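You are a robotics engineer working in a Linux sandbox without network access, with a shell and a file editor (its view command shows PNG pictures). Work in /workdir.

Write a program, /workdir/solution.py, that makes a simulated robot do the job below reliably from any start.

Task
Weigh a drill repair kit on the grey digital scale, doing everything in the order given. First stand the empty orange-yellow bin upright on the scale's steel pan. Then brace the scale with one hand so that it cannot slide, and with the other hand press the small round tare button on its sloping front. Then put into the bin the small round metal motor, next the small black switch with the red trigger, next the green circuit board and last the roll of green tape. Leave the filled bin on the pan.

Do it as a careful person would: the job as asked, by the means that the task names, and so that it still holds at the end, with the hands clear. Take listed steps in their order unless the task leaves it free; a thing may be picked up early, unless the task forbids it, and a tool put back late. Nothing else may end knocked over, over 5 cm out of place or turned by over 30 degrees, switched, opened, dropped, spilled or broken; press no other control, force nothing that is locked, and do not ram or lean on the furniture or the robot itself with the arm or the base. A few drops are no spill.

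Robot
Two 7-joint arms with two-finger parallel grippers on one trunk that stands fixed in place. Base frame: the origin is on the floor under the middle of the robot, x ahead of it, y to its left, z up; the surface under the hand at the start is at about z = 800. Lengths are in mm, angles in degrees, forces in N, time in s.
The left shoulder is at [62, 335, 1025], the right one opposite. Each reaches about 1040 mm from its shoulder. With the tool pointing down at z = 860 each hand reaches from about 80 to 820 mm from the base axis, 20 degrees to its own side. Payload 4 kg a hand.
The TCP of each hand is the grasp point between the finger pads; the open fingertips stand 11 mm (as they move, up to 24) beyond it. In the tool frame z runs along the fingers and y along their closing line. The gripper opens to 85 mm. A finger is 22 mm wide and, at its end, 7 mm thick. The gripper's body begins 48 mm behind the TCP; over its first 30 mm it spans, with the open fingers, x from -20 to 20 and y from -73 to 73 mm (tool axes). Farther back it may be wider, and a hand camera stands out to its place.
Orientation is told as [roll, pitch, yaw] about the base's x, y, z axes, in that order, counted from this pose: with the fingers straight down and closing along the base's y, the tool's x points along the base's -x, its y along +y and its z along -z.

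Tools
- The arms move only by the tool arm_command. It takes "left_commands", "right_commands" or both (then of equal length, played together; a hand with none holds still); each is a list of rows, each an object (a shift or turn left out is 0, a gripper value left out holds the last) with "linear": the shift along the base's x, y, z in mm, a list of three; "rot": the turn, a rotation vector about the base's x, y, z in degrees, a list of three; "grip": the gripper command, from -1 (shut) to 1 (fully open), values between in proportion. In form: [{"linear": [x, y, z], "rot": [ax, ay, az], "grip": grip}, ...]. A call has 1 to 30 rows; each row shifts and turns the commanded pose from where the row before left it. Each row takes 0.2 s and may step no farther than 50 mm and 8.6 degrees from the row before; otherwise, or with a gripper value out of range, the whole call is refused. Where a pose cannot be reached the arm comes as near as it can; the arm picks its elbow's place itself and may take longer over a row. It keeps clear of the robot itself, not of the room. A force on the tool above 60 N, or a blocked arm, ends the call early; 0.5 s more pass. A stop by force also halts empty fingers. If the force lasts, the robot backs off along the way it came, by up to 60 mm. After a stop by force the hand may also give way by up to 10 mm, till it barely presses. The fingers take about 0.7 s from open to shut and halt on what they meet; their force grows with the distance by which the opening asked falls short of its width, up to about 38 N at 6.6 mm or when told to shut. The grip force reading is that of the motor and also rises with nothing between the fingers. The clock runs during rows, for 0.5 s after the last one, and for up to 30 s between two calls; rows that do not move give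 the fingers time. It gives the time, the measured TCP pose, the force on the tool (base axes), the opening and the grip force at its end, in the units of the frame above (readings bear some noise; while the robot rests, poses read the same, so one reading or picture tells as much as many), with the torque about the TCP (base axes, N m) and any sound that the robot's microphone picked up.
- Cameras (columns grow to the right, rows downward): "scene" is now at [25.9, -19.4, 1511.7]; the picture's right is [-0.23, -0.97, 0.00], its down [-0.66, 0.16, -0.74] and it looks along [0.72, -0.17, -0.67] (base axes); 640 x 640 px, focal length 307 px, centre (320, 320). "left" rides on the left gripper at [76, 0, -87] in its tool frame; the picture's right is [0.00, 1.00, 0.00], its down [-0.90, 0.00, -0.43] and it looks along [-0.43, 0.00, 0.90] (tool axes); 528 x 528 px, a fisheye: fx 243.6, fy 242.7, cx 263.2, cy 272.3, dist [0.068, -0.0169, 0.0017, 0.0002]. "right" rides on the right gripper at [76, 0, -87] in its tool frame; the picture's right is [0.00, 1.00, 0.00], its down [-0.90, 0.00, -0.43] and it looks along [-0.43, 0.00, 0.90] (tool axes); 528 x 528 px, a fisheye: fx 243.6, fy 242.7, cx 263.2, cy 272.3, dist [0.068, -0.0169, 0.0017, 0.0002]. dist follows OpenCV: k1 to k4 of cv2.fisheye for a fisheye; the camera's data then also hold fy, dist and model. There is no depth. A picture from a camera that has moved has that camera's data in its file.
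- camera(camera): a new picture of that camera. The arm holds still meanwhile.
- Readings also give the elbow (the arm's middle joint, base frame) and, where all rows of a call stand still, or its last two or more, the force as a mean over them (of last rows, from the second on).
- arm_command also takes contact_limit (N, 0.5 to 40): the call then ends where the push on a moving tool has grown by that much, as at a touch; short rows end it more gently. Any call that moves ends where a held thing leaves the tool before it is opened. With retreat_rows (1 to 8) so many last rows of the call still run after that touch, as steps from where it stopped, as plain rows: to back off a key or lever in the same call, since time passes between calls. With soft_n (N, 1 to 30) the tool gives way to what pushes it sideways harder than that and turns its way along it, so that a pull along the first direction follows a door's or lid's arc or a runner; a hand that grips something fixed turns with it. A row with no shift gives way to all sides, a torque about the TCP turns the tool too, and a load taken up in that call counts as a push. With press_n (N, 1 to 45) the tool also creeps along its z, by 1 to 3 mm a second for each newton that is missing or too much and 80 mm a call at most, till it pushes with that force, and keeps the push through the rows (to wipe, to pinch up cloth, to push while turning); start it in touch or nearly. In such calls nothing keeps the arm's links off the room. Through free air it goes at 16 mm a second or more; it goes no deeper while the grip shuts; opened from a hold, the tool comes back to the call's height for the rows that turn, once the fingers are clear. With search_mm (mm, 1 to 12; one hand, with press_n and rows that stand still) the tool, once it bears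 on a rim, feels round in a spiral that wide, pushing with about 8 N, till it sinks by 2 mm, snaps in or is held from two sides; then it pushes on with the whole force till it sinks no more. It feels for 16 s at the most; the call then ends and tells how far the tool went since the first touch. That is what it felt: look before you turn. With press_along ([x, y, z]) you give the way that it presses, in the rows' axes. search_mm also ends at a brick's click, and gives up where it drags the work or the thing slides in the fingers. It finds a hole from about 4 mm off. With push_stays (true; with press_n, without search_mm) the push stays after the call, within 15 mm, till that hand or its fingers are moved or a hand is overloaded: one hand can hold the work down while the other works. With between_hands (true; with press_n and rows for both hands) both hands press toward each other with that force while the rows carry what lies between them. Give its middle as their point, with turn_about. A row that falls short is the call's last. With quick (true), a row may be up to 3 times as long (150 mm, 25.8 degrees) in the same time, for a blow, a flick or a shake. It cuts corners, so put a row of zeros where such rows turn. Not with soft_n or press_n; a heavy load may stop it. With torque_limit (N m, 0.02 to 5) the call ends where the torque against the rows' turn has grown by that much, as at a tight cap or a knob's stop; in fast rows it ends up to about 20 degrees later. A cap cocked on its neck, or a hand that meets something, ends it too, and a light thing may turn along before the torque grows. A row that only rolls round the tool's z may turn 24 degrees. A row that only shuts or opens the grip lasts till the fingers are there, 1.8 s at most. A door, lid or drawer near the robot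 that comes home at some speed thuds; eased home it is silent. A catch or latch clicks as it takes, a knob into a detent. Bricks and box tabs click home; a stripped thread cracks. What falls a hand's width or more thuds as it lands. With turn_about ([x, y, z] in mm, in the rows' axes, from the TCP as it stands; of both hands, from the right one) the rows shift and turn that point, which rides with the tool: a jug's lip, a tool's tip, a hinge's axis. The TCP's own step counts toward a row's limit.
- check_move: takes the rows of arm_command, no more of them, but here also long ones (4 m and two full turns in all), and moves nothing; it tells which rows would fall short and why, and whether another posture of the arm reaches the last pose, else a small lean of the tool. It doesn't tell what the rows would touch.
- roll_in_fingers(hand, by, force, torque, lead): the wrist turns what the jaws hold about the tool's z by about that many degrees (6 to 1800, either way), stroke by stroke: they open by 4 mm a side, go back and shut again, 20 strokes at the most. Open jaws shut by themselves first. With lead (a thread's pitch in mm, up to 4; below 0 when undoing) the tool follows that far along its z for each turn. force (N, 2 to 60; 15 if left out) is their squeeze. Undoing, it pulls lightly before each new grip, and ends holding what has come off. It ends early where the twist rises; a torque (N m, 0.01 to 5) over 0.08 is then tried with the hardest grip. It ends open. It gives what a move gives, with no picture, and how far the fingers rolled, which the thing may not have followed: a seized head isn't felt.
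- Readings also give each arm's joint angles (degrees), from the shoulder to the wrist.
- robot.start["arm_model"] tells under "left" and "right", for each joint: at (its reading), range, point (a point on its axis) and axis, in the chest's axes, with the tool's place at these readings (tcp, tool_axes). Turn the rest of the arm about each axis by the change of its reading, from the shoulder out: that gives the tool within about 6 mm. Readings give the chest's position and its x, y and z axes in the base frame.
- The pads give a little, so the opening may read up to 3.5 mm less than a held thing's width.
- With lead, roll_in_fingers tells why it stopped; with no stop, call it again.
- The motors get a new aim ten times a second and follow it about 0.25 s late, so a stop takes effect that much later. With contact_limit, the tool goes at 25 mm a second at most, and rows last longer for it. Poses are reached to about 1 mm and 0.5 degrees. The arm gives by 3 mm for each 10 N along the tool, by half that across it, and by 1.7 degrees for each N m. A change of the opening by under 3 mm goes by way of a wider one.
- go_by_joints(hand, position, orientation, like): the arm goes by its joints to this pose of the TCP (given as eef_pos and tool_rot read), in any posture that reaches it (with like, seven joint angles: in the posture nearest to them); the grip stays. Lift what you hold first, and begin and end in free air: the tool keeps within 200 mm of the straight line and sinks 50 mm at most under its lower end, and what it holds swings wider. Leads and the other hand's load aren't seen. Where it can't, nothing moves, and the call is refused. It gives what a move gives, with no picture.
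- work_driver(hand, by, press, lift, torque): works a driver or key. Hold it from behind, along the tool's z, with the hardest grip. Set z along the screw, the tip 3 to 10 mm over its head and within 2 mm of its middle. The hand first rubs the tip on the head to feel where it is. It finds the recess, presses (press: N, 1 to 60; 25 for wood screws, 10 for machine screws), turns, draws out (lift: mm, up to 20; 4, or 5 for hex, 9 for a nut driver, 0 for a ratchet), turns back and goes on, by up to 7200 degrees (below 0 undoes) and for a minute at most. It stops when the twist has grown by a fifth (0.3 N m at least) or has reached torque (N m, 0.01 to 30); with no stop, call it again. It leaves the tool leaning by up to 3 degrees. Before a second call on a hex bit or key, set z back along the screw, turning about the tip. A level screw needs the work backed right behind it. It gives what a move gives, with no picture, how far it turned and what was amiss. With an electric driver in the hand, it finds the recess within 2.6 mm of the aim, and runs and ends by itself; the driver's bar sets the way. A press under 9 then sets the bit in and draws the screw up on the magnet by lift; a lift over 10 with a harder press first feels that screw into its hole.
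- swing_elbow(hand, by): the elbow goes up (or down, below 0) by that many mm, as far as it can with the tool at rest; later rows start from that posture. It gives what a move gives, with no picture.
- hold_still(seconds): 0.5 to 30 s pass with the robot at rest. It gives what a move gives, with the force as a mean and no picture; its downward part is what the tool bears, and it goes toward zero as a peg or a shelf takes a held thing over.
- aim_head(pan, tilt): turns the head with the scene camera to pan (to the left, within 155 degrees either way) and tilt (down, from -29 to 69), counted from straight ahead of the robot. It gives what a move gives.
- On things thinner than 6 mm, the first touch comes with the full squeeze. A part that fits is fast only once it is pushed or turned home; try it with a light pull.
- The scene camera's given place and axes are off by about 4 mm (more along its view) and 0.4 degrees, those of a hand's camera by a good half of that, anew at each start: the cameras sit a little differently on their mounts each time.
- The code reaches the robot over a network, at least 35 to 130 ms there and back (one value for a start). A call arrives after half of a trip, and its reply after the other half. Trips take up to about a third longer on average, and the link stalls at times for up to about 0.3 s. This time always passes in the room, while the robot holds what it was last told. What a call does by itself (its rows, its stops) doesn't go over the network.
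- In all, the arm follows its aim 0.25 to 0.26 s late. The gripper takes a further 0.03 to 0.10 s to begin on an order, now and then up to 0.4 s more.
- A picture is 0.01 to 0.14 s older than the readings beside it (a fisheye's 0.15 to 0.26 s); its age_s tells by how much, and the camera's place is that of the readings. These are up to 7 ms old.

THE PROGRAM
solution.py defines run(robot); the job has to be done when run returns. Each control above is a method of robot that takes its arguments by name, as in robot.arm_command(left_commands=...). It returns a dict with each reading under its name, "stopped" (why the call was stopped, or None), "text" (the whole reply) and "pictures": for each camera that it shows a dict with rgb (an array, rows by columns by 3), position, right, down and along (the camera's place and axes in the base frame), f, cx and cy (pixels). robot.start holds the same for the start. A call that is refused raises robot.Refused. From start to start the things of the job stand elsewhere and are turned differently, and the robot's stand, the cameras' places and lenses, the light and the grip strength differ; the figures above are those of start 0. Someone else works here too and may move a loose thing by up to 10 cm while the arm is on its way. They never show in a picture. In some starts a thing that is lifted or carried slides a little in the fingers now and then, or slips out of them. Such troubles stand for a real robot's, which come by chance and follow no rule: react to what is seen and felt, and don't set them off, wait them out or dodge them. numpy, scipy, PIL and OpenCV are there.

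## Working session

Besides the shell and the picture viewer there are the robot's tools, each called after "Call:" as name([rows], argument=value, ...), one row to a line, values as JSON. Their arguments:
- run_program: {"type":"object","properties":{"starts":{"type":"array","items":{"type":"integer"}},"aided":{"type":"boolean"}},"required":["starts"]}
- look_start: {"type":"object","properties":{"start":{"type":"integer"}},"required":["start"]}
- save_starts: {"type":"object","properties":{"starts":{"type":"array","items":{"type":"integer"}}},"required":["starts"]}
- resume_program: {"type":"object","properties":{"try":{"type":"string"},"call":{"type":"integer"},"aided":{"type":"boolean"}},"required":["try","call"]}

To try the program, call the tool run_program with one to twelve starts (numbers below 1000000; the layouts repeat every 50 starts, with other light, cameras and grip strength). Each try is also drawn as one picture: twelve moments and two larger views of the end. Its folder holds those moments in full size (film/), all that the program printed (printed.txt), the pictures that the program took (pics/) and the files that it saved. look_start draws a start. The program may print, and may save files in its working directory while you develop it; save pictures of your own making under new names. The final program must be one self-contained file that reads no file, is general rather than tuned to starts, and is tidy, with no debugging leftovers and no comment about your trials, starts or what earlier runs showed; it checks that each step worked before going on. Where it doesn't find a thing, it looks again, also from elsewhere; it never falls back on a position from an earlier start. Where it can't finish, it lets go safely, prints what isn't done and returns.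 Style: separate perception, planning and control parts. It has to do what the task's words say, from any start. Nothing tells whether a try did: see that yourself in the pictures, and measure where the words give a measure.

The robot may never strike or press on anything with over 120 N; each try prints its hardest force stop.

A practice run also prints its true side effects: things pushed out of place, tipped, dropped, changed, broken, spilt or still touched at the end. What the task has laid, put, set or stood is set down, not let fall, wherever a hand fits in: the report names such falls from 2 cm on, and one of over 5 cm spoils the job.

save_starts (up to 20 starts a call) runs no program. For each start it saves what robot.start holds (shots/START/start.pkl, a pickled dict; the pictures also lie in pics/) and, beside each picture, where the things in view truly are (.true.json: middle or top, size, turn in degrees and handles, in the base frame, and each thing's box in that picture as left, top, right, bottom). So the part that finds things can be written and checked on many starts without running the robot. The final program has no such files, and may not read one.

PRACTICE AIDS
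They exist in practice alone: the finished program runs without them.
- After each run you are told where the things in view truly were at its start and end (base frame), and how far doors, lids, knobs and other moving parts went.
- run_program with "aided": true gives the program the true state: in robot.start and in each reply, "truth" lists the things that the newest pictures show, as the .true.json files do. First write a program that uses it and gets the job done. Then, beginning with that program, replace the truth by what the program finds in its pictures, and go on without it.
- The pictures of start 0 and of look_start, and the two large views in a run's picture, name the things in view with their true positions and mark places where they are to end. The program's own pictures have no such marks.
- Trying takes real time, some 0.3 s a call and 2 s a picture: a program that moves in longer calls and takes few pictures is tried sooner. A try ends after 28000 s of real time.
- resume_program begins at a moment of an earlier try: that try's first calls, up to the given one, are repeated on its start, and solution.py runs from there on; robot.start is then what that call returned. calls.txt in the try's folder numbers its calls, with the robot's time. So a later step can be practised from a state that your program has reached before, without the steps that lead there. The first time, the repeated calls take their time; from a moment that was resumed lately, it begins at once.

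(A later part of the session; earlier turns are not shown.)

```bash
cd /workdir && ls -la . dev runs && cat dev/p0_head.py
```

```text
.:
total 32
drwxr-xr-x  7 agent agent 4096 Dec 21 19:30 .
drwxr-xr-x 22 root  root  4096 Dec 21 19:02 ..
drwxr-xr-x  2 agent agent 4096 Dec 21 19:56 dev
drwxr-xr-x  2 agent agent 4096 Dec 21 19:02 pics
drwxr-xr-x  5 agent agent 4096 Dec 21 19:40 runs
drwxr-xr-x 52 agent agent 4096 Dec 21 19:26 shots
-rw-r--r--  1 agent agent 4050 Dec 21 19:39 solution.py
drwxr-xr-x  3 agent agent 4096 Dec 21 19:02 start0

dev:
total 6396
drwxr-xr-x 2 agent agent    4096 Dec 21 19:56 .
drwxr-xr-x 7 agent agent    4096 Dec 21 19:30 ..
-rw-r--r-- 1 agent agent    3462 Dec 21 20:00 a.txt
-rw-r--r-- 1 agent agent    3521 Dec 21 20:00 b.txt
-rw-r--r-- 1 agent agent    2213 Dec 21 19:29 base.py
-rw-r--r-- 1 agent agent    1361 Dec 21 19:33 geo.py
-rw-r--r-- 1 agent agent    1034 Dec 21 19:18 lay.py
-rw-r--r-- 1 agent agent 1685222 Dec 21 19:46 m0.png
-rw-r--r-- 1 agent agent 1290698 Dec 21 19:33 m1.png
-rw-r--r-- 1 agent agent 3500522 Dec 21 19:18 m2.png
-rw-r--r-- 1 agent agent    8503 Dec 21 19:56 p0_head.py
-rw-r--r-- 1 agent agent   18375 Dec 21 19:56 p2_plan.py
-rw-r--r-- 1 agent agent    2201 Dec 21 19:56 tplan.py

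runs:
total 20
drwxr-xr-x 5 agent agent 4096 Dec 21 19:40 .
drwxr-xr-x 7 agent agent 4096 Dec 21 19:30 ..
drwxr-xr-x 4 agent agent 4096 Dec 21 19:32 004_start0
drwxr-xr-x 4 agent agent 4096 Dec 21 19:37 005_start0
drwxr-xr-x 4 agent agent 4096 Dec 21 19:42 006_start0
"""Weighs a drill repair kit: bin on the pan, tare with the scale braced, four parts into the bin.

Lengths are in mm, angles in degrees, forces in N; places are in the robot's base frame.
The file has five parts: models of the things, perception, planning, control and the job.
"""
import itertools
from collections import namedtuple

import cv2
import numpy as np
from scipy.optimize import minimize
from scipy.spatial.transform import Rotation

# =====================================================================================
# Models: geometry of the things and of the robot
# =====================================================================================

TABLE = 800.0
UP = np.array([0.0, 0.0, 1.0])
HANDS = ("left", "right")
SIDE = {"left": 1.0, "right": -1.0}


def wrap(angle):
    return (angle + 180.0) % 360.0 - 180.0


def unit(vector):
    return vector / (np.linalg.norm(vector, axis=-1, keepdims=True) + 1e-9)


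def level(heading):
    """Horizontal unit vector(s) with that heading."""
    angle = np.radians(heading)
    return np.stack([np.cos(angle), np.sin(angle), np.zeros_like(angle)], axis=-1)


def turned(points, yaw):
    """Points turned about the vertical."""
    points = np.asarray(points, float)
    return (points[..., :1] * level(yaw) + points[..., 1:2] * level(np.add(yaw, 90.0))
            + points[..., 2:] * UP)


def tool_axes(heading, tilt):
    """Tool axes (as columns): the camera's side faces `heading` and the fingers lean that way by `tilt`."""
    heading, tilt = np.broadcast_arrays(np.asarray(heading, float), np.radians(tilt))
    ahead, cos, sin = level(heading), np.cos(tilt)[..., None], np.sin(tilt)[..., None]
    x, z = ahead * cos + UP * sin, ahead * sin - UP * cos
    return np.stack([x, np.cross(z, x), z], axis=-1)


ToolPose = namedtuple("ToolPose", "at heading tilt")


class Block(namedtuple("Block", "x y half_x half_y low high top side form rise", defaults=("", "", "box", 0.0))):
    """A piece of a thing: a box, an upright drum or a lying roller, with the materials of its top and sides.

    The top of a box may rise along x; `high` is then its height at the upper end.
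    """

    def rings(self):
        """The two end outlines whose hull is the block."""
        if self.form == "box":
            across = np.array([[1.0, 1.0], [-1.0, 1.0], [-1.0, -1.0], [1.0, -1.0]])
        else:
            across = level(np.arange(0.0, 360.0, 15.0))[:, :2]
        one = np.ones(len(across))
        if self.form == "roller":
            middle, radius = (self.low + self.high) / 2, (self.high - self.low) / 2
            return [np.column_stack([one * (self.x + end * self.half_x), self.y + across[:, 0] * self.half_y,
                                     middle + across[:, 1] * radius]) for end in (-1, 1)]
        flat = across * [self.half_x, self.half_y] + [self.x, self.y]
        return [np.column_stack([flat, one * z]) for z in (self.low, self.high)]


# Where the fingers take a thing: the point between the pads, the heading of the hand (None: any),
# the width there and how high the fingertips stay above the surface under the thing.
Grip = namedtuple("Grip", "x y z heading width tips")

# One way in which a thing can rest: what it looks like, the room it takes and where to grip it.
Shape = namedtuple("Shape", "name looks bulk grips")


class Thing:
    """A shape resting on a level surface, with its own origin at `at` and turned by `yaw`."""

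    def __init__(self, shape, at, yaw, score=0.0):
        self.shape, self.at, self.yaw, self.score = shape, np.array(at, float), float(wrap(yaw)), score

    def to_base(self, points):
        return self.at + turned(points, self.yaw)

    def to_own(self, points):
        return turned(np.asarray(points, float) - self.at, -self.yaw)

    def prisms(self, blocks=None):
        """Blocks as rows of x, y, yaw, half sizes, corner radius, rise and top in the base frame."""
        return np.array([[*self.to_base([b.x, b.y, 0.0])[:2], self.yaw, b.half_x, b.half_y,
                          b.half_x if b.form == "drum" else 0.0, b.rise, self.at[2] + b.high]
                         for b in (self.shape.bulk if blocks is None else blocks)])


BIN_HALF, BIN_HEIGHT, BIN_WALL = np.array([100.0, 70.0]), 50.0, 3.0
BIN = Shape("bin", [Block(0, 0, *BIN_HALF, 0, BIN_HEIGHT, "orange", "orange")], [Block(0, 0, *BIN_HALF, 0, BIN_HEIGHT)],
            [grip for side in (-1, 1) for tips in (22, 31) for share in (0, -0.25, 0.25, -0.5, 0.5)
             for grip in (Grip(100 * share, side * 68.5, 40, 0, BIN_WALL, tips),
                          Grip(side * 98.5, 70 * share, 40, 90, BIN_WALL, tips))])


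def bin_walls(height, thickness):
    """The bin's two short walls and its two long ones, thickened outward."""
    x, y = BIN_HALF - BIN_WALL + thickness / 2
    return ([Block(side * x, 0, thickness / 2, y + thickness / 2, 0, height) for side in (-1, 1)]
            + [Block(0, side * y, x + thickness / 2, thickness / 2, 0, height) for side in (-1, 1)])


MOTOR = Shape("motor",
              [Block(0, 0, 19, 19, 0, 57, "metal", "metal", "drum"), Block(0, 0, 6, 6, 64, 77, "dark", "metal", "drum")],
              [Block(0, 0, 19, 19, 0, 70, form="drum")], [Grip(0, 0, 42, None, 38, 28)])
SWITCH = Shape("switch",
               [Block(32, -2, 6.5, 14, 2, 16, "red", "red"), Block(0, 1, 17, 20, 0, 18, "dark", "dark"),
                Block(-1.5, -1.5, 11, 12.5, 18, 18, "light", "light")],
               [Block(11, 1, 28, 22, 0, 18)], [Grip(0, 1, 12, 0, 41, tips) for tips in (4, 8)])
BOARD = Shape("board",
              [Block(0, 0, 35, 23, 0, 2, "green", "green"), Block(0, 0, 4.5, 20, 2, 4, "gold", "gold"),
               Block(22, -11, 8, 7, 2, 4, "gold", "gold"), Block(-21, 0, 13, 20, 2, 18, "fins", "fins")],
              [Block(0, 0, 35, 23, 0, 18)], [Grip(-20, 0, 12, 0, 40, 6)])
TAPE = Shape("tape",
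             [Block(0, 0, 31, 31, 0, 19, "green", "green", "drum"), Block(0, 0, 21, 21, 19, 19, "gold", "gold", "drum"),
              Block(0, 0, 17.5, 17.5, 19, 19, "hole", "hole", "drum")],
             [Block(0, 0, 31, 31, 0, 19, form="drum")], [Grip(0, 0, 12, None, 62, tips) for tips in (4, 8)])
PARTS = {"motor": [MOTOR], "switch": [SWITCH], "board": [BOARD], "tape": [TAPE]}

# The scale's own frame lies on the table under the pan's middle; x points to its back, y to its left.
PAN_HALF, PAN_HEIGHT = np.array([114.0, 158.0]), 105.0
SLOPE = 31.0
BUTTON, BUTTON_RADIUS = np.array([-165.0, -60.0, 66.0]), 9.0
BUTTON_AXIS = np.array([np.sin(np.radians(SLOPE)), 0.0, -np.cos(np.radians(SLOPE))])
DIGITS = np.array([120.0, 0.0, 381.0])
PAN = Block(0, 0, *PAN_HALF, 0, PAN_HEIGHT)
SCALE = Shape("scale", [], [PAN, Block(20, 0, 140, 150, 0, 88),
                            Block(-160, 0, 40, 150, 0, 88, rise=np.tan(np.radians(SLOPE)))], [])
MAST = [Block(137, 0, 14, 14, 0, 330), Block(140, 0, 24, 88, 320, 420)]


def slope_point(x, y):
    """The point of the scale's sloping front above (x, y), in the scale's frame."""
    return np.array([x, y, 40.0 + (x + 200.0) * np.tan(np.radians(SLOPE))])


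UPPER_ARM, FOREARM, HAND_LENGTH, FULL_OPENING = 420.8, 314.3, 309.5, 85.0


def shoulder(hand):
    return np.array([62.0, 332.0 * SIDE[hand], 1025.0])


def tip_reach(opening):
    """How far the fingertips stand beyond the TCP."""
    return np.sqrt(57.15 ** 2 - (opening / 2 - 4.9) ** 2) - 32.5


def hand_balls(opening):
    """The hand up to the wrist as balls in the tool frame: rows of x, y, z and radius."""
    tip, pad = tip_reach(opening), opening / 2
    knuckle_y, knuckle_z = np.interp(opening, [0, 50, 85], [55, 62, 62]), np.interp(opening, [0, 85], [-60, -86])
    rods = [((0, 0, -120), (0, 0, -200), 39, 4), ((0, 0, -225), (0, 0, -HAND_LENGTH), 47, 3),
            ((0, -22, -68), (0, 22, -68), 20, 3), ((0, -22, -90), (0, 22, -90), 21, 3),
            ((58, 0, -112), (82, 0, -99), 22, 2), ((68, -30, -154), (68, 30, -154), 18, 4)]
    for s, f in itertools.product((-1, 1), (-1, 1)):
        rods += [((s * 8, f * (pad + 3.5), tip - 3), (s * 8, f * (pad + 3.5), tip - 36), 3.5, 6),
                 ((s * 4, f * (pad + 6.5), tip - 11), (s * 4, f * (pad + 6.5), tip - 40), 6, 4),
                 ((s * 6, f * (pad + 24), tip - 48), (s * 6, f * knuckle_y, knuckle_z), 7.5, 7),
                 ((s * 12.5, f * (pad + 8), tip - 50), (s * 12.5, f * 13, -77), 7, 5)]
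    return np.vstack([np.column_stack([np.linspace(a, b, count), np.full(count, radius)])
                      for a, b, radius, count in rods])
```

```bash
cd /workdir && cat dev/p2_plan.py
```

```text
# =====================================================================================
# Planning: reach, clearance, grips, places and paths
# =====================================================================================

BARRED = 1e4
TILTS = (0, 10, 20, 27, 34, 41, 48, 55, -10, -20)
HOVER = 75.0
RELEASE_PLAY = 10.0

# A way to hold a thing: the grip, the hand's heading in the thing's frame, its tilt and the opening to arrive with.
Hold = namedtuple("Hold", "hand grip turn tilt opening cost")


def home(hand):
    """Where a hand waits: out of the scene camera's view of the bench and looking down on it."""
    return ToolPose(np.array([330.0, 370.0 * SIDE[hand], 1200.0]), -15.0 * SIDE[hand], 15.0)


def other(hand):
    return HANDS[1 - HANDS.index(hand)]


def raised(pose, by):
    return pose._replace(at=pose.at + by * UP)


def above(value, limit):
    return np.maximum(value - limit, 0.0)


def posture(hand, pose):
    """Joint angles with the elbow up, and the places of elbow and wrist."""
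    axes = tool_axes(pose.heading, pose.tilt)
    wrist = pose.at - HAND_LENGTH * axes[..., 2]
    arm = wrist - shoulder(hand)
    span = np.clip(np.linalg.norm(arm, axis=-1, keepdims=True), UPPER_ARM - FOREARM + 1, UPPER_ARM + FOREARM - 0.1)
    hinge = unit(np.cross(UP, arm))
    along = (UPPER_ARM ** 2 - FOREARM ** 2 + span ** 2) / (2 * span)
    upper = unit(arm) * along + np.cross(unit(arm), hinge) * np.sqrt(UPPER_ARM ** 2 - along ** 2)
    fore, fingers = unit(arm - upper), axes[..., 2]
    bend = unit(np.cross(fore, fingers))

    def angle(start, end, about):
        return np.degrees(np.arctan2(np.sum(np.cross(start, end) * about, -1), np.sum(start * end, -1)))

    side = SIDE[hand]
    joints = [-side * np.degrees(np.arctan2(arm[..., 1], arm[..., 0])), angle(UP, unit(upper), hinge),
              0.0 * span[..., 0], angle(unit(upper), fore, hinge), side * angle(hinge, bend, fore),
              angle(fore, fingers, bend), side * angle(bend, -axes[..., 1], fingers)]
    return np.stack(joints, axis=-1), shoulder(hand) + upper, wrist


def strain(hand, pose):
    """How awkward a pose is for an arm; BARRED where it is out of reach or swings out beside the bench."""
    joints, _, wrist = posture(hand, pose)
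    span = np.linalg.norm(wrist - shoulder(hand), axis=-1)
    twist, bend, roll = np.abs(joints[..., 4]), joints[..., 5], np.abs(joints[..., 6])
    outward = SIDE[hand] * wrist[..., 1] - np.maximum(SIDE[hand] * pose.at[..., 1], 335.0)
    cost = ((above(span, 700) / 18) ** 2 + (above(300, span) / 30) ** 2 + (above(twist, 50) / 30) ** 2
            + (above(30, bend) / 12) ** 2 + (above(bend, 100) / 8) ** 2 + (above(roll, 90) / 45) ** 2
            + (above(outward, 40) / 40) ** 2 + (above(np.abs(joints[..., 0]), 40) / 15) ** 2)
    barred = (span > 731) | (span < 256) | (twist > 125) | (bend > 113) | (roll > 166) | (outward > 110)
    return cost + BARRED * barred


def strain_with_hover(hand, pose):
    return np.maximum(strain(hand, pose), strain(hand, raised(pose, HOVER)))


def placed(balls, pose):
    """Balls of the tool frame in the base frame, for one pose or an array of them."""
    axes = tool_axes(pose.heading, pose.tilt)
    centres = np.asarray(pose.at)[..., None, :] + balls[:, :3] @ np.swapaxes(axes, -1, -2)
    return np.concatenate([centres, np.broadcast_to(balls[:, 3:], centres.shape[:-1] + (1,))], axis=-1)


def beside(balls, prism):
    """How far the balls' centres are from a prism's outline (below 0 inside it), and its top's height next to them."""
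    x, y, yaw, half_x, half_y, radius, rise, top = (prism[..., i, None] for i in range(8))
    dx, dy, cos, sin = balls[..., 0] - x, balls[..., 1] - y, np.cos(np.radians(yaw)), np.sin(np.radians(yaw))
    along = dx * cos + dy * sin
    u, v = np.abs(along) - (half_x - radius), np.abs(dy * cos - dx * sin) - (half_y - radius)
    flat = np.sqrt(np.maximum(u, 0) ** 2 + np.maximum(v, 0) ** 2) + np.minimum(np.maximum(u, v), 0) - radius
    return flat, (top + rise * np.clip(along - half_x, -2 * half_x, 0) if np.any(rise) else top)


def gap(balls, prism):
    """Least distance between a set of balls and a prism, which is taken to reach down to the floor."""
    flat, top = beside(balls, prism)
    over = balls[..., 2] - top
    distance = np.sqrt(np.maximum(flat, 0) ** 2 + np.maximum(over, 0) ** 2) + np.minimum(np.maximum(flat, over), 0)
    return np.min(distance - balls[..., 3], axis=-1)


def least_gap(balls, prisms):
    """Least distance from each set of balls to any of the prisms; beyond 30 mm it is not told apart."""
    flat = balls.reshape(-1, balls.shape[-2], 4)
    low, high = flat.min(axis=0), flat.max(axis=0)
    sweep = np.column_stack([(low + high)[:, :2] / 2, low[:, 2], low[:, 3]])
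    spread = np.linalg.norm((high - low)[:, :2], axis=1) / 2
    least = np.full(balls.shape[:-2], 30.0)
    for prism in prisms:
        away, top = beside(sweep, prism)[0] - spread, prism[7]
        near = np.maximum(away, sweep[:, 2] - top) - sweep[:, 3] < 30
        if near.any():
            least = np.minimum(least, gap(balls[..., near, :], prism))
    return least


def crowding(clearance):
    """Cost of passing something with so little room."""
    return (above(12.0, clearance) / 4) ** 2 + 10 * above(1.0, clearance)


def outline(shape):
    """The foot of a shape as balls without radius, in its own frame."""
    ring = shape.bulk[0].rings()[0] if shape.bulk[0].form == "drum" else None
    if ring is None:
        corners = shape.bulk[0].rings()[0]
        ring = np.vstack([np.linspace(a, b, 6, endpoint=False) for a, b in zip(corners, np.roll(corners, 1, 0))])
    return np.column_stack([ring, np.zeros(len(ring))])


def grip_pose(grip, turn, tilt, at, yaw):
    """The tool's pose that holds a thing standing at `at`, turned by `yaw`."""
    lean = np.radians(tilt)[..., None]
    tip_height = grip.tips + 11.0 * np.abs(np.sin(lean))
    ahead = np.maximum(grip.z - tip_height, 0) * np.tan(lean) - tip_reach(grip.width) * np.sin(lean)
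    own = [grip.x, grip.y, 0.0] + (tip_height + tip_reach(grip.width) * np.cos(lean)) * UP + ahead * level(turn)
    return ToolPose(at + turned(own, yaw), np.add(yaw, turn), tilt)


def holding(hold, thing):
    return grip_pose(hold.grip, hold.turn, hold.tilt, thing.at, thing.yaw)


def load_balls(hold, shape):
    """The foot of a held thing as balls in the tool frame."""
    pose, foot = grip_pose(hold.grip, hold.turn, hold.tilt, np.zeros(3), 0.0), outline(shape)
    return np.column_stack([(foot[:, :3] - pose.at) @ tool_axes(pose.heading, pose.tilt), foot[:, 3]])


def back_of_bench(scale, things):
    """Prisms for what stands tall: the scale's mast, and whatever lies behind the things and beside the scale."""
    depth = max([20.0] + [scale.to_own(thing.to_base(outline(thing.shape)[:, :3]))[:, 0].max() + 25
                          for thing in things if thing.at[2] < TABLE + 20])
    return scale.prisms(MAST + [Block(depth + 200, -730, 200, 500, 0, 320), Block(400, 0, 200, 900, 0, 900)])


def possible_holds(thing, obstacles):
    """The ways to pick a thing up; of the turns about a round thing only the best is kept."""
    holds = []
    for grip in thing.shape.grips:
        around = obstacles
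        if thing.shape is BIN:
            across = bin_walls(BIN_HEIGHT - 6, BIN_WALL)
            around = np.vstack([obstacles, thing.prisms(across[:2] if grip.heading == 0 else across[2:])])
        turns = np.arange(0.0, 360.0, 15.0) if grip.heading is None else np.array([0.0, 180.0]) + grip.heading
        turn, tilt = np.meshgrid(turns, TILTS)
        pose = grip_pose(grip, turn, tilt, thing.at, thing.yaw)
        openings = [min(grip.width + play, FULL_OPENING) for play in (24.0, 13.0)]
        room = np.array([1.5 * i + crowding(least_gap(placed(hand_balls(opening), pose), around))
                         for i, opening in enumerate(openings)])
        shallow = (grip.tips - thing.shape.grips[0].tips) / 3
        for hand in HANDS:
            cost = room.min(axis=0) + strain_with_hover(hand, pose) + (tilt / 22) ** 2 + (tilt < 0) + shallow
            usable = cost < BARRED
            if grip.heading is None:
                usable &= np.arange(len(turns)) == cost.argmin(axis=1)[:, None]
            holds += [Hold(hand, grip, turn[i], tilt[i], openings[room.argmin(axis=0)[i]], cost[i])
                      for i in zip(*np.nonzero(usable))]
    return sorted(holds, key=lambda hold: hold.cost)


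def pan_places(scale):
    """Places for the bin wholly on the pan, each with the cost of filling it there."""
    yaws = np.concatenate([np.arange(-25.0, 26.0, 5.0) + 90, [-4.0, 0.0, 4.0]])
    x, y, yaw = (a.ravel() for a in np.meshgrid([0.0, -12.0, -24.0], [-24.0, -12.0, 0.0, 12.0, 24.0], yaws))
    middle = np.column_stack([x, y, np.full(len(x), PAN_HEIGHT)])
    corners = middle[:, None] + turned(BIN.bulk[0].rings()[0], yaw[:, None])
    margin = (PAN_HALF - np.abs(corners[..., :2])).min(axis=(1, 2))
    at, yaw = scale.to_base(middle), yaw + scale.yaw
    filling = np.min([strain_with_hover(hand, ToolPose(at + 30 * UP + 15 * level(yaw + way), yaw + way, tilt))
                      + (tilt / 15) ** 2 for hand in HANDS for way in (-90, 90) for tilt in range(0, 50, 4)], axis=0)
    cost = filling + (np.hypot(x, y) / 25) ** 2 + (above(20.0, margin) / 6) ** 2
    keep = margin > 6
    return np.tile(at[keep], (2, 1)), np.concatenate([yaw[keep], yaw[keep] + 180]), np.tile(cost[keep], 2)


def plan_bin(holds, scale):
    """The hold and the place on the pan that suit each other best, or None."""
    at, yaw, place_cost = pan_places(scale)
    best, best_cost = None, BARRED
    for hold in holds:
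        if hold.cost + place_cost.min() > best_cost:
            break
        off_middle = abs(hold.grip.x if hold.grip.heading == 0 else hold.grip.y)
        pose = grip_pose(hold.grip, hold.turn, hold.tilt, at, yaw)
        cost = hold.cost + (off_middle / 25) ** 2 + place_cost + strain_with_hover(hold.hand, pose)
        if cost.min() < best_cost:
            cost = cost + crowding(least_gap(placed(hand_balls(30.0), pose), scale.prisms(MAST)) - 10)
            i = cost.argmin()
            if cost[i] < best_cost:
                best, best_cost = (hold, Thing(BIN, at[i], yaw[i])), cost[i]
    return best


class Spots:
    """The ways to set one part down in the bin, with the room that the part and the hand then take."""

    def __init__(self, shape, holds, bin_, obstacles):
        bulk = shape.bulk[0]
        spare = BIN_HALF - BIN_WALL - min(bulk.half_x, bulk.half_y) - 2
        x, y = np.meshgrid(*(np.linspace(-half, half, int(half / 2.8) + 1) for half in spare))
        grid = bin_.to_base(np.column_stack([x.ravel(), y.ravel(), np.full(x.size, BIN_WALL)]))
        ways, costs = [], []
        for hold, yaw in self.promising(holds, bin_):
            at = grid - turned([bulk.x, bulk.y, 0.0], yaw)
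            pose = grip_pose(hold.grip, hold.turn, hold.tilt, at, yaw)
            balls = np.vstack([hand_balls(hold.grip.width + RELEASE_PLAY), load_balls(hold, shape)])
            clearance = least_gap(placed(balls, pose).astype(np.float32), obstacles.astype(np.float32))
            ways.append((hold, balls, at, yaw))
            costs.append(hold.cost + strain_with_hover(hold.hand, pose) + crowding(clearance))
        self.choices, self.cost, room = [], [], []
        costs = np.reshape(costs, (len(ways), len(grid)))
        for place, ranking in enumerate(np.argsort(costs, axis=0)[:3].T):
            for way in ranking[costs[ranking, place] < min(costs.min(initial=BARRED) + 20, BARRED)]:
                hold, balls, at, yaw = ways[way]
                self.choices.append((hold, Thing(shape, at[place], yaw)))
                self.cost.append(costs[way, place])
                room.append(placed(balls, holding(*self.choices[-1])))
        self.cost, self.room = np.array(self.cost), np.array(room, np.float32)
        self.bodies = np.array([thing.prisms()[0] for _, thing in self.choices], np.float32)

    @staticmethod
    def promising(holds, bin_):
        """Pairs of a hold and the part's turn in the bin: for each heading of the hand, the best few."""
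        headings = bin_.yaw + np.arange(0.0, 360.0, 22.5)
        askew = 1.5 * (np.arange(len(headings)) % 4 != 0)
        costs = np.reshape([hold.cost + askew + strain_with_hover(hold.hand, grip_pose(
            hold.grip, hold.turn, hold.tilt, bin_.at, headings - hold.turn)) for hold in holds], (-1, len(headings)))
        rank = np.argsort(np.argsort(costs, axis=0), axis=0)
        order = np.argsort((costs + 0.8 * rank).ravel())[:30]
        return [(holds[i], headings[j] - holds[i].turn) for i, j in zip(*np.unravel_index(order, costs.shape))
                if costs[i, j] < BARRED]


def plan_packing(spots, bin_):
    """One choice for each part, in their order, so that each hand clears the parts laid before."""
    known = {}

    def clash(part, rival, choice):
        if (part, rival, choice) not in known:
            clearance = (gap(spots[part].room, spots[rival].bodies[choice]) if rival < part
                         else gap(spots[rival].room[choice], spots[part].bodies))
            known[part, rival, choice] = crowding(clearance)
        return known[part, rival, choice]

    corners = bin_.to_base(BIN.bulk[0].rings()[0] * 0.6)[:, :2]
    parts, best, best_cost = range(len(spots)), None, np.inf
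    for seeds in itertools.permutations(corners, len(spots)):
        chosen = [int(np.argmin(s.cost + np.linalg.norm(s.bodies[:, :2] - seed, axis=1))) for s, seed in zip(spots, seeds)]
        for _, part in itertools.product(range(5), parts):
            chosen[part] = int(np.argmin(spots[part].cost + sum(clash(part, r, chosen[r]) for r in parts if r != part)))
        cost = sum(spots[p].cost[chosen[p]] + sum(clash(p, r, chosen[r])[chosen[p]] for r in range(p)) for p in parts)
        if cost < best_cost:
            best, best_cost = chosen, cost
    return [s.choices[i] for s, i in zip(spots, best)], best_cost


def touch_pose(point, direction, heading, tilt):
    """The pose in which the shut fingertips, coming along `direction`, meet a surface at `point`."""
    axes = tool_axes(heading, tilt)
    lean = direction @ axes
    corner = np.clip(lean[:2] / 0.35, -1, 1) * [9.0, 5.5]
    depth = np.abs(lean[:2]) @ ([11.0, 7.0] - np.abs(corner))
    return ToolPose(point - axes @ [*corner, tip_reach(0.0)] - depth * direction, heading, tilt)


def arm_balls(hand, pose):
    """The shut hand and the forearm as balls in the base frame."""
    _, elbow, wrist = posture(hand, pose)
    forearm = np.column_stack([np.linspace(wrist, elbow, 6), np.full(6, 50.0)])
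    return np.vstack([placed(hand_balls(0.0), pose), forearm])


def plan_tare(scale, obstacles):
    """The bracing hand with its pose on the housing, and the other hand's pose on the button; or None."""
    axis = turned(BUTTON_AXIS, scale.yaw)

    def options(hand, points, wanted, weight):
        found = []
        for point, turn, tilt in itertools.product(points, range(-60, 61, 10), range(0, 64, 7)):
            pose = touch_pose(scale.to_base(point), axis, scale.yaw + turn, tilt)
            fingers = tool_axes(pose.heading, tilt)[:, 2]
            if fingers @ axis > np.cos(np.radians(42)):
                cost = (strain_with_hover(hand, pose) + weight * (1 - fingers @ wanted) + (turn / 40) ** 2
                        + crowding(least_gap(placed(hand_balls(0.0), pose), obstacles) - 6))
                found.append((cost, pose))
        return [option for option in sorted(found, key=lambda option: option[0])[:30] if option[0] < BARRED]

    best, best_cost = None, BARRED
    for hand in HANDS:
        rests = [slope_point(-172.0, y) for y in ((75.0, 110.0) if hand == "left" else (-125.0,))]
        presses = [(cost, pose, arm_balls(other(hand), pose)) for cost, pose in options(other(hand), [BUTTON], axis, 40)]
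        for brace_cost, brace in options(hand, rests, -UP, 8):
            balls = arm_balls(hand, brace)[:, None]
            for press_cost, press, others in presses:
                if brace_cost + press_cost < best_cost:
                    apart = np.linalg.norm(balls[..., :3] - others[:, :3], axis=-1) - balls[..., 3] - others[:, 3]
                    cost = brace_cost + press_cost + (above(60.0, apart.min()) / 12) ** 2
                    if cost < best_cost:
                        best, best_cost = (hand, brace, press), cost
    return best


def plan_path(hand, start, goal, balls, low, tall):
    """Poses from start to goal: the wrist swings about the shoulder, over what is low and short of what is tall."""
    ends = []
    for pose in (start, goal):
        arm = posture(hand, pose)[2] - shoulder(hand)
        swing = np.degrees(np.arctan2(arm[1], arm[0]))
        ends.append([swing, np.hypot(*arm[:2]), wrap(pose.heading - swing), pose.tilt, pose.at[2]])
    share = np.linspace(0.0, 1.0, 41)
    swing, radius, turn, tilt, height = (np.array(ends[0]) + share[:, None] * np.subtract(ends[1], ends[0])).T
    paths = []
    for pull_in in (0.0, 60.0, 120.0, 200.0):
        reach = radius - np.minimum(pull_in * np.sin(np.pi * share), above(radius, 260.0))
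        at = shoulder(hand) + reach[:, None] * level(swing) + HAND_LENGTH * tool_axes(swing + turn, tilt)[..., 2]
        at[:, 2] = height
        room = placed(balls, ToolPose(at, swing + turn, tilt))
        floor = np.full(room.shape[:2], TABLE)
        for prism in low:
            flat, top = beside(room, prism)
            floor = np.where(flat - room[..., 3] < 22, np.maximum(floor, top), floor)
        needed = height + (floor + 16 - room[..., 2] + room[..., 3]).max(axis=1)
        travelled = np.concatenate([[0.0], np.cumsum(np.linalg.norm(np.diff(at[:, :2], axis=0), axis=1))])
        needed = (needed - 1.2 * above(np.abs(travelled[:, None] - travelled), 12.0)).max(axis=1)
        needed = np.maximum(needed, height)
        at[:, 2] = np.minimum(np.maximum.accumulate(needed), np.maximum.accumulate(needed[::-1])[::-1])
        clearance = least_gap(placed(balls, ToolPose(at, swing + turn, tilt)), tall)
        paths.append((min(clearance.min(), 25.0, clearance[0] - 3, clearance[-1] - 3), -pull_in, at))
    at = max(paths, key=lambda path: path[:2])[2]
    return [ToolPose(*pose) for pose in zip(at, swing + turn, tilt)] + [goal]
```

```bash
cd /workdir && cat dev/tplan.py dev/base.py dev/geo.py dev/lay.py
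```

```text
import json,sys,time
exec(open('p0_head.py').read()); exec(open('p2_plan.py').read())
NAMES={'drill motor':MOTOR,'trigger switch':SWITCH,'controller board':BOARD,'insulating tape':TAPE,'parts bin':BIN}
def truth(s):
    T={}
    for c in ['scene','left','right']:
        for t in json.load(open(f'/workdir/shots/{s}/pics/000_{c}.true.json'))['things']: T.setdefault(t['name'],t)
    th={sh.name:Thing(sh,[*T[n]['centre'][:2],800],T[n]['yaw']) for n,sh in NAMES.items()}
    p=T['counting scale pan']; return Thing(SCALE,[*p['top'][:2],800],p['yaw']+90),th
if __name__=='__main__':
  for s in [int(a) for a in sys.argv[1:]] or range(50):
    scale,th=truth(s); t0=time.time()
    def obst(but): return np.vstack([scale.prisms(),back_of_bench(scale,th.values())]+[t.prisms() for n,t in th.items() if n not in but])
    r=plan_bin(possible_holds(th['bin'],obst(['bin'])),scale)
    if r is None: print(s,'NO BIN'); continue
    hold,b=r; t1=time.time()
    o=f"{s:2d} bin {hold.hand[0]} t{hold.tilt} g{hold.grip.x:.0f},{hold.grip.y:.0f} c{hold.cost:.1f}+{strain_with_hover(hold.hand,holding(hold,b)):.1f} at{np.round(scale.to_own(b.at)[:2])} {wrap(b.yaw-scale.yaw):.0f}"
    th['bin']=b
    r=plan_tare(scale,np.vstack([scale.prisms([PAN]),b.prisms()])); t2=time.time()
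    o+=' NO TARE' if r is None else f" | brace {r[0][0]} {wrap(r[1].heading-scale.yaw):.0f},{r[1].tilt} press {wrap(r[2].heading-scale.yaw):.0f},{r[2].tilt}"
    order=list(PARTS); walls=np.vstack([b.prisms(bin_walls(42,60)),scale.prisms(MAST)])
    H=[possible_holds(th[n],obst(order[:i+1])) for i,n in enumerate(order)]; t3=time.time()
    sp=[Spots(th[n].shape,h,b,walls) for n,h in zip(order,H)]; t4=time.time()
    if min(len(x.cost) for x in sp)==0: print(o,'NO SPOT',[len(x.cost) for x in sp]); continue
    ch,c=plan_packing(sp,b); o+=f' | c{c:.0f}'
    for i,(h,t) in enumerate(ch):
        balls=placed(np.vstack([hand_balls(h.grip.width+RELEASE_PLAY),load_balls(h,t.shape)]),holding(h,t))
        g=least_gap(balls,np.vstack([walls]+[x.prisms() for _,x in ch[:i]]))
        o+=f" {h.hand[0]}{h.tilt}:c{h.cost:.0f}:g{g:.0f}"
    print(o,f'| {t1-t0:.1f} {t2-t1:.1f} {t3-t2:.1f} {t4-t3:.1f} {time.time()-t4:.1f}',flush=True)
import numpy as np, cv2, time, pickle
from scipy.spatial.transform import Rotation as Rot
R0 = np.diag([-1.0, 1.0, -1.0])
def toolR(heading, tilt):
    h, t = np.radians([heading, tilt])
    f = np.array([np.cos(h), np.sin(h), 0.0]); up = np.array([0, 0, 1.0])
    x = f*np.cos(t) + up*np.sin(t); z = f*np.sin(t) - up*np.cos(t)
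    return np.column_stack([x, np.cross(z, x), z])
def rpy(R): return [float(v) for v in Rot.from_matrix(R @ R0.T).as_euler('xyz', degrees=True)]
class B:
    def __init__(s, robot): s.r = robot; s.st = robot.start
    def pose(s, h): return np.array(s.st[h+'_eef_pos']), Rot.from_euler('xyz', s.st[h+'_tool_rot'], degrees=True).as_matrix() @ R0
    def log(s, h, tag=''):
        st = s.st
        print(tag, h, 't', st['clock'], st[h+'_eef_pos'], st[h+'_tool_rot'], 'F', st[h+'_ft_force'], 'T', st[h+'_torque'], 'op', st[h+'_opening'], st[h+'_grip_force'], 'q', st[h+'_joint angles'], 'stop', st['stopped'], list(st.get('pictures') or []))
    def rows(s, h, p, R=None, step=40, grip=None):
        p0, Ra = s.pose(h); d = np.array(p, float) - p0
        rv = np.zeros(3) if R is None else Rot.from_matrix(R @ Ra.T).as_rotvec(degrees=True)
        n = int(max(1, np.ceil(np.linalg.norm(d)/step), np.ceil(np.linalg.norm(rv)/8)))
        row = {'linear': (d/n).tolist(), 'rot': (rv/n).tolist()}
        if grip is not None: row['grip'] = grip
        return [row]*n
    def move(s, h, p, R=None, step=40, grip=None, **kw):
        rows = s.rows(h, p, R, step, grip)
        for i in range(0, len(rows), 30):
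            s.st = s.r.arm_command(**{h+'_commands': rows[i:i+30]}, **kw)
        s.log(h, 'move')
    def grip(s, h, g):
        s.st = s.r.arm_command(**{h+'_commands': [{'grip': g}]}); s.log(h, 'grip')
    def joints(s, h, p, R, like=None):
        kw = {} if like is None else {'like': like}
        s.st = s.r.go_by_joints(hand=h, position=[float(v) for v in p], orientation=rpy(R), **kw); s.log(h, 'joints')
    def look(s, c):
        r = s.r.camera(camera=c); return r
    def campose(s, target, dist, heading, tilt):
        R = toolR(heading, tilt)
        d = R @ np.array([-0.26, 0, 0.966])
        return np.array(target) - dist*d - R @ np.array([76, 0, -87.]), R
import numpy as np, cv2, json
def load(path):
    d=json.load(open(path+'.json')); d={k:(np.array(v) if isinstance(v,list) else v) for k,v in d.items()}
    d['rgb']=cv2.imread(path+'.png')[...,::-1].copy(); return d
def project(p,P):
    Q=(np.asarray(P,float)-p['position'])@np.array([p['right'],p['down'],p['along']]).T
    if 'dist' in p:
        r=np.hypot(Q[...,0],Q[...,1])+1e-9; th=np.arctan2(r,Q[...,2]); k=p['dist']; t2=th*th
        s=th*(1+t2*(k[0]+t2*(k[1]+t2*(k[2]+t2*k[3]))))/r
        return np.stack([p['f']*Q[...,0]*s+p['cx'],p['fy']*Q[...,1]*s+p['cy']],-1)
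    return np.stack([p['f']*Q[...,0]/Q[...,2]+p['cx'],p['f']*Q[...,1]/Q[...,2]+p['cy']],-1)
def plane(p,o,u,v,ur,vr,res):
    U,V=np.meshgrid(np.arange(ur[0],ur[1],res),np.arange(vr[0],vr[1],res))
    P=np.array(o)+U[...,None]*np.array(u)+V[...,None]*np.array(v)
    m=project(p,P).astype(np.float32)
    im=cv2.remap(p['rgb'],m[...,0],m[...,1],cv2.INTER_CUBIC)[...,::-1].copy()
    return im
def grid(im,ur,vr,res,step):
    for a in range(int(np.ceil(ur[0]/step)*step),ur[1],step):
        x=int(round((a-ur[0])/res)); im[::3,x]=(255,0,255); cv2.putText(im,str(a),(x+1,10),0,0.35,(0,255,255),1)
    for a in range(int(np.ceil(vr[0]/step)*step),vr[1],step):
        y=int(round((a-vr[0])/res)); im[y,::3]=(255,0,255); cv2.putText(im,str(a),(0,y-1),0,0.35,(0,255,255),1)
    return im
import json,pickle,glob,numpy as np,cv2,os
for s in sorted(int(x) for x in os.listdir('shots')):
    d=pickle.load(open(f'shots/{s}/start.pkl','rb'))
    T={}
    for c in ['scene','left','right']:
        for t in json.load(open(f'shots/{s}/pics/000_{c}.true.json'))['things']: T.setdefault(t['name'],t)
    o=f'{s:2d} '
    for n in ['parts bin','counting scale pan','counting scale tare button','drill motor','trigger switch','controller board','insulating tape']:
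        t=T.get(n)
        if t is None: o+=' none |';continue
        p=t.get('centre',t.get('top'))
        o+=f"{p[0]:4.0f},{p[1]:4.0f},{p[2]:3.0f} {t.get('yaw',0):4.0f}|"
    print(o)
    print('      ',[T[n].get('size') for n in T if 'size' in T[n]] if s<4 else '', d['left_eef_pos'],d['right_eef_pos'],d['head pan, tilt'],d['chest position'],d['pictures']['scene']['f'], set(T)-{'parts bin','counting scale pan','counting scale tare button','drill motor','trigger switch','controller board','insulating tape','counting scale','motor pinion','switch trigger'})
```

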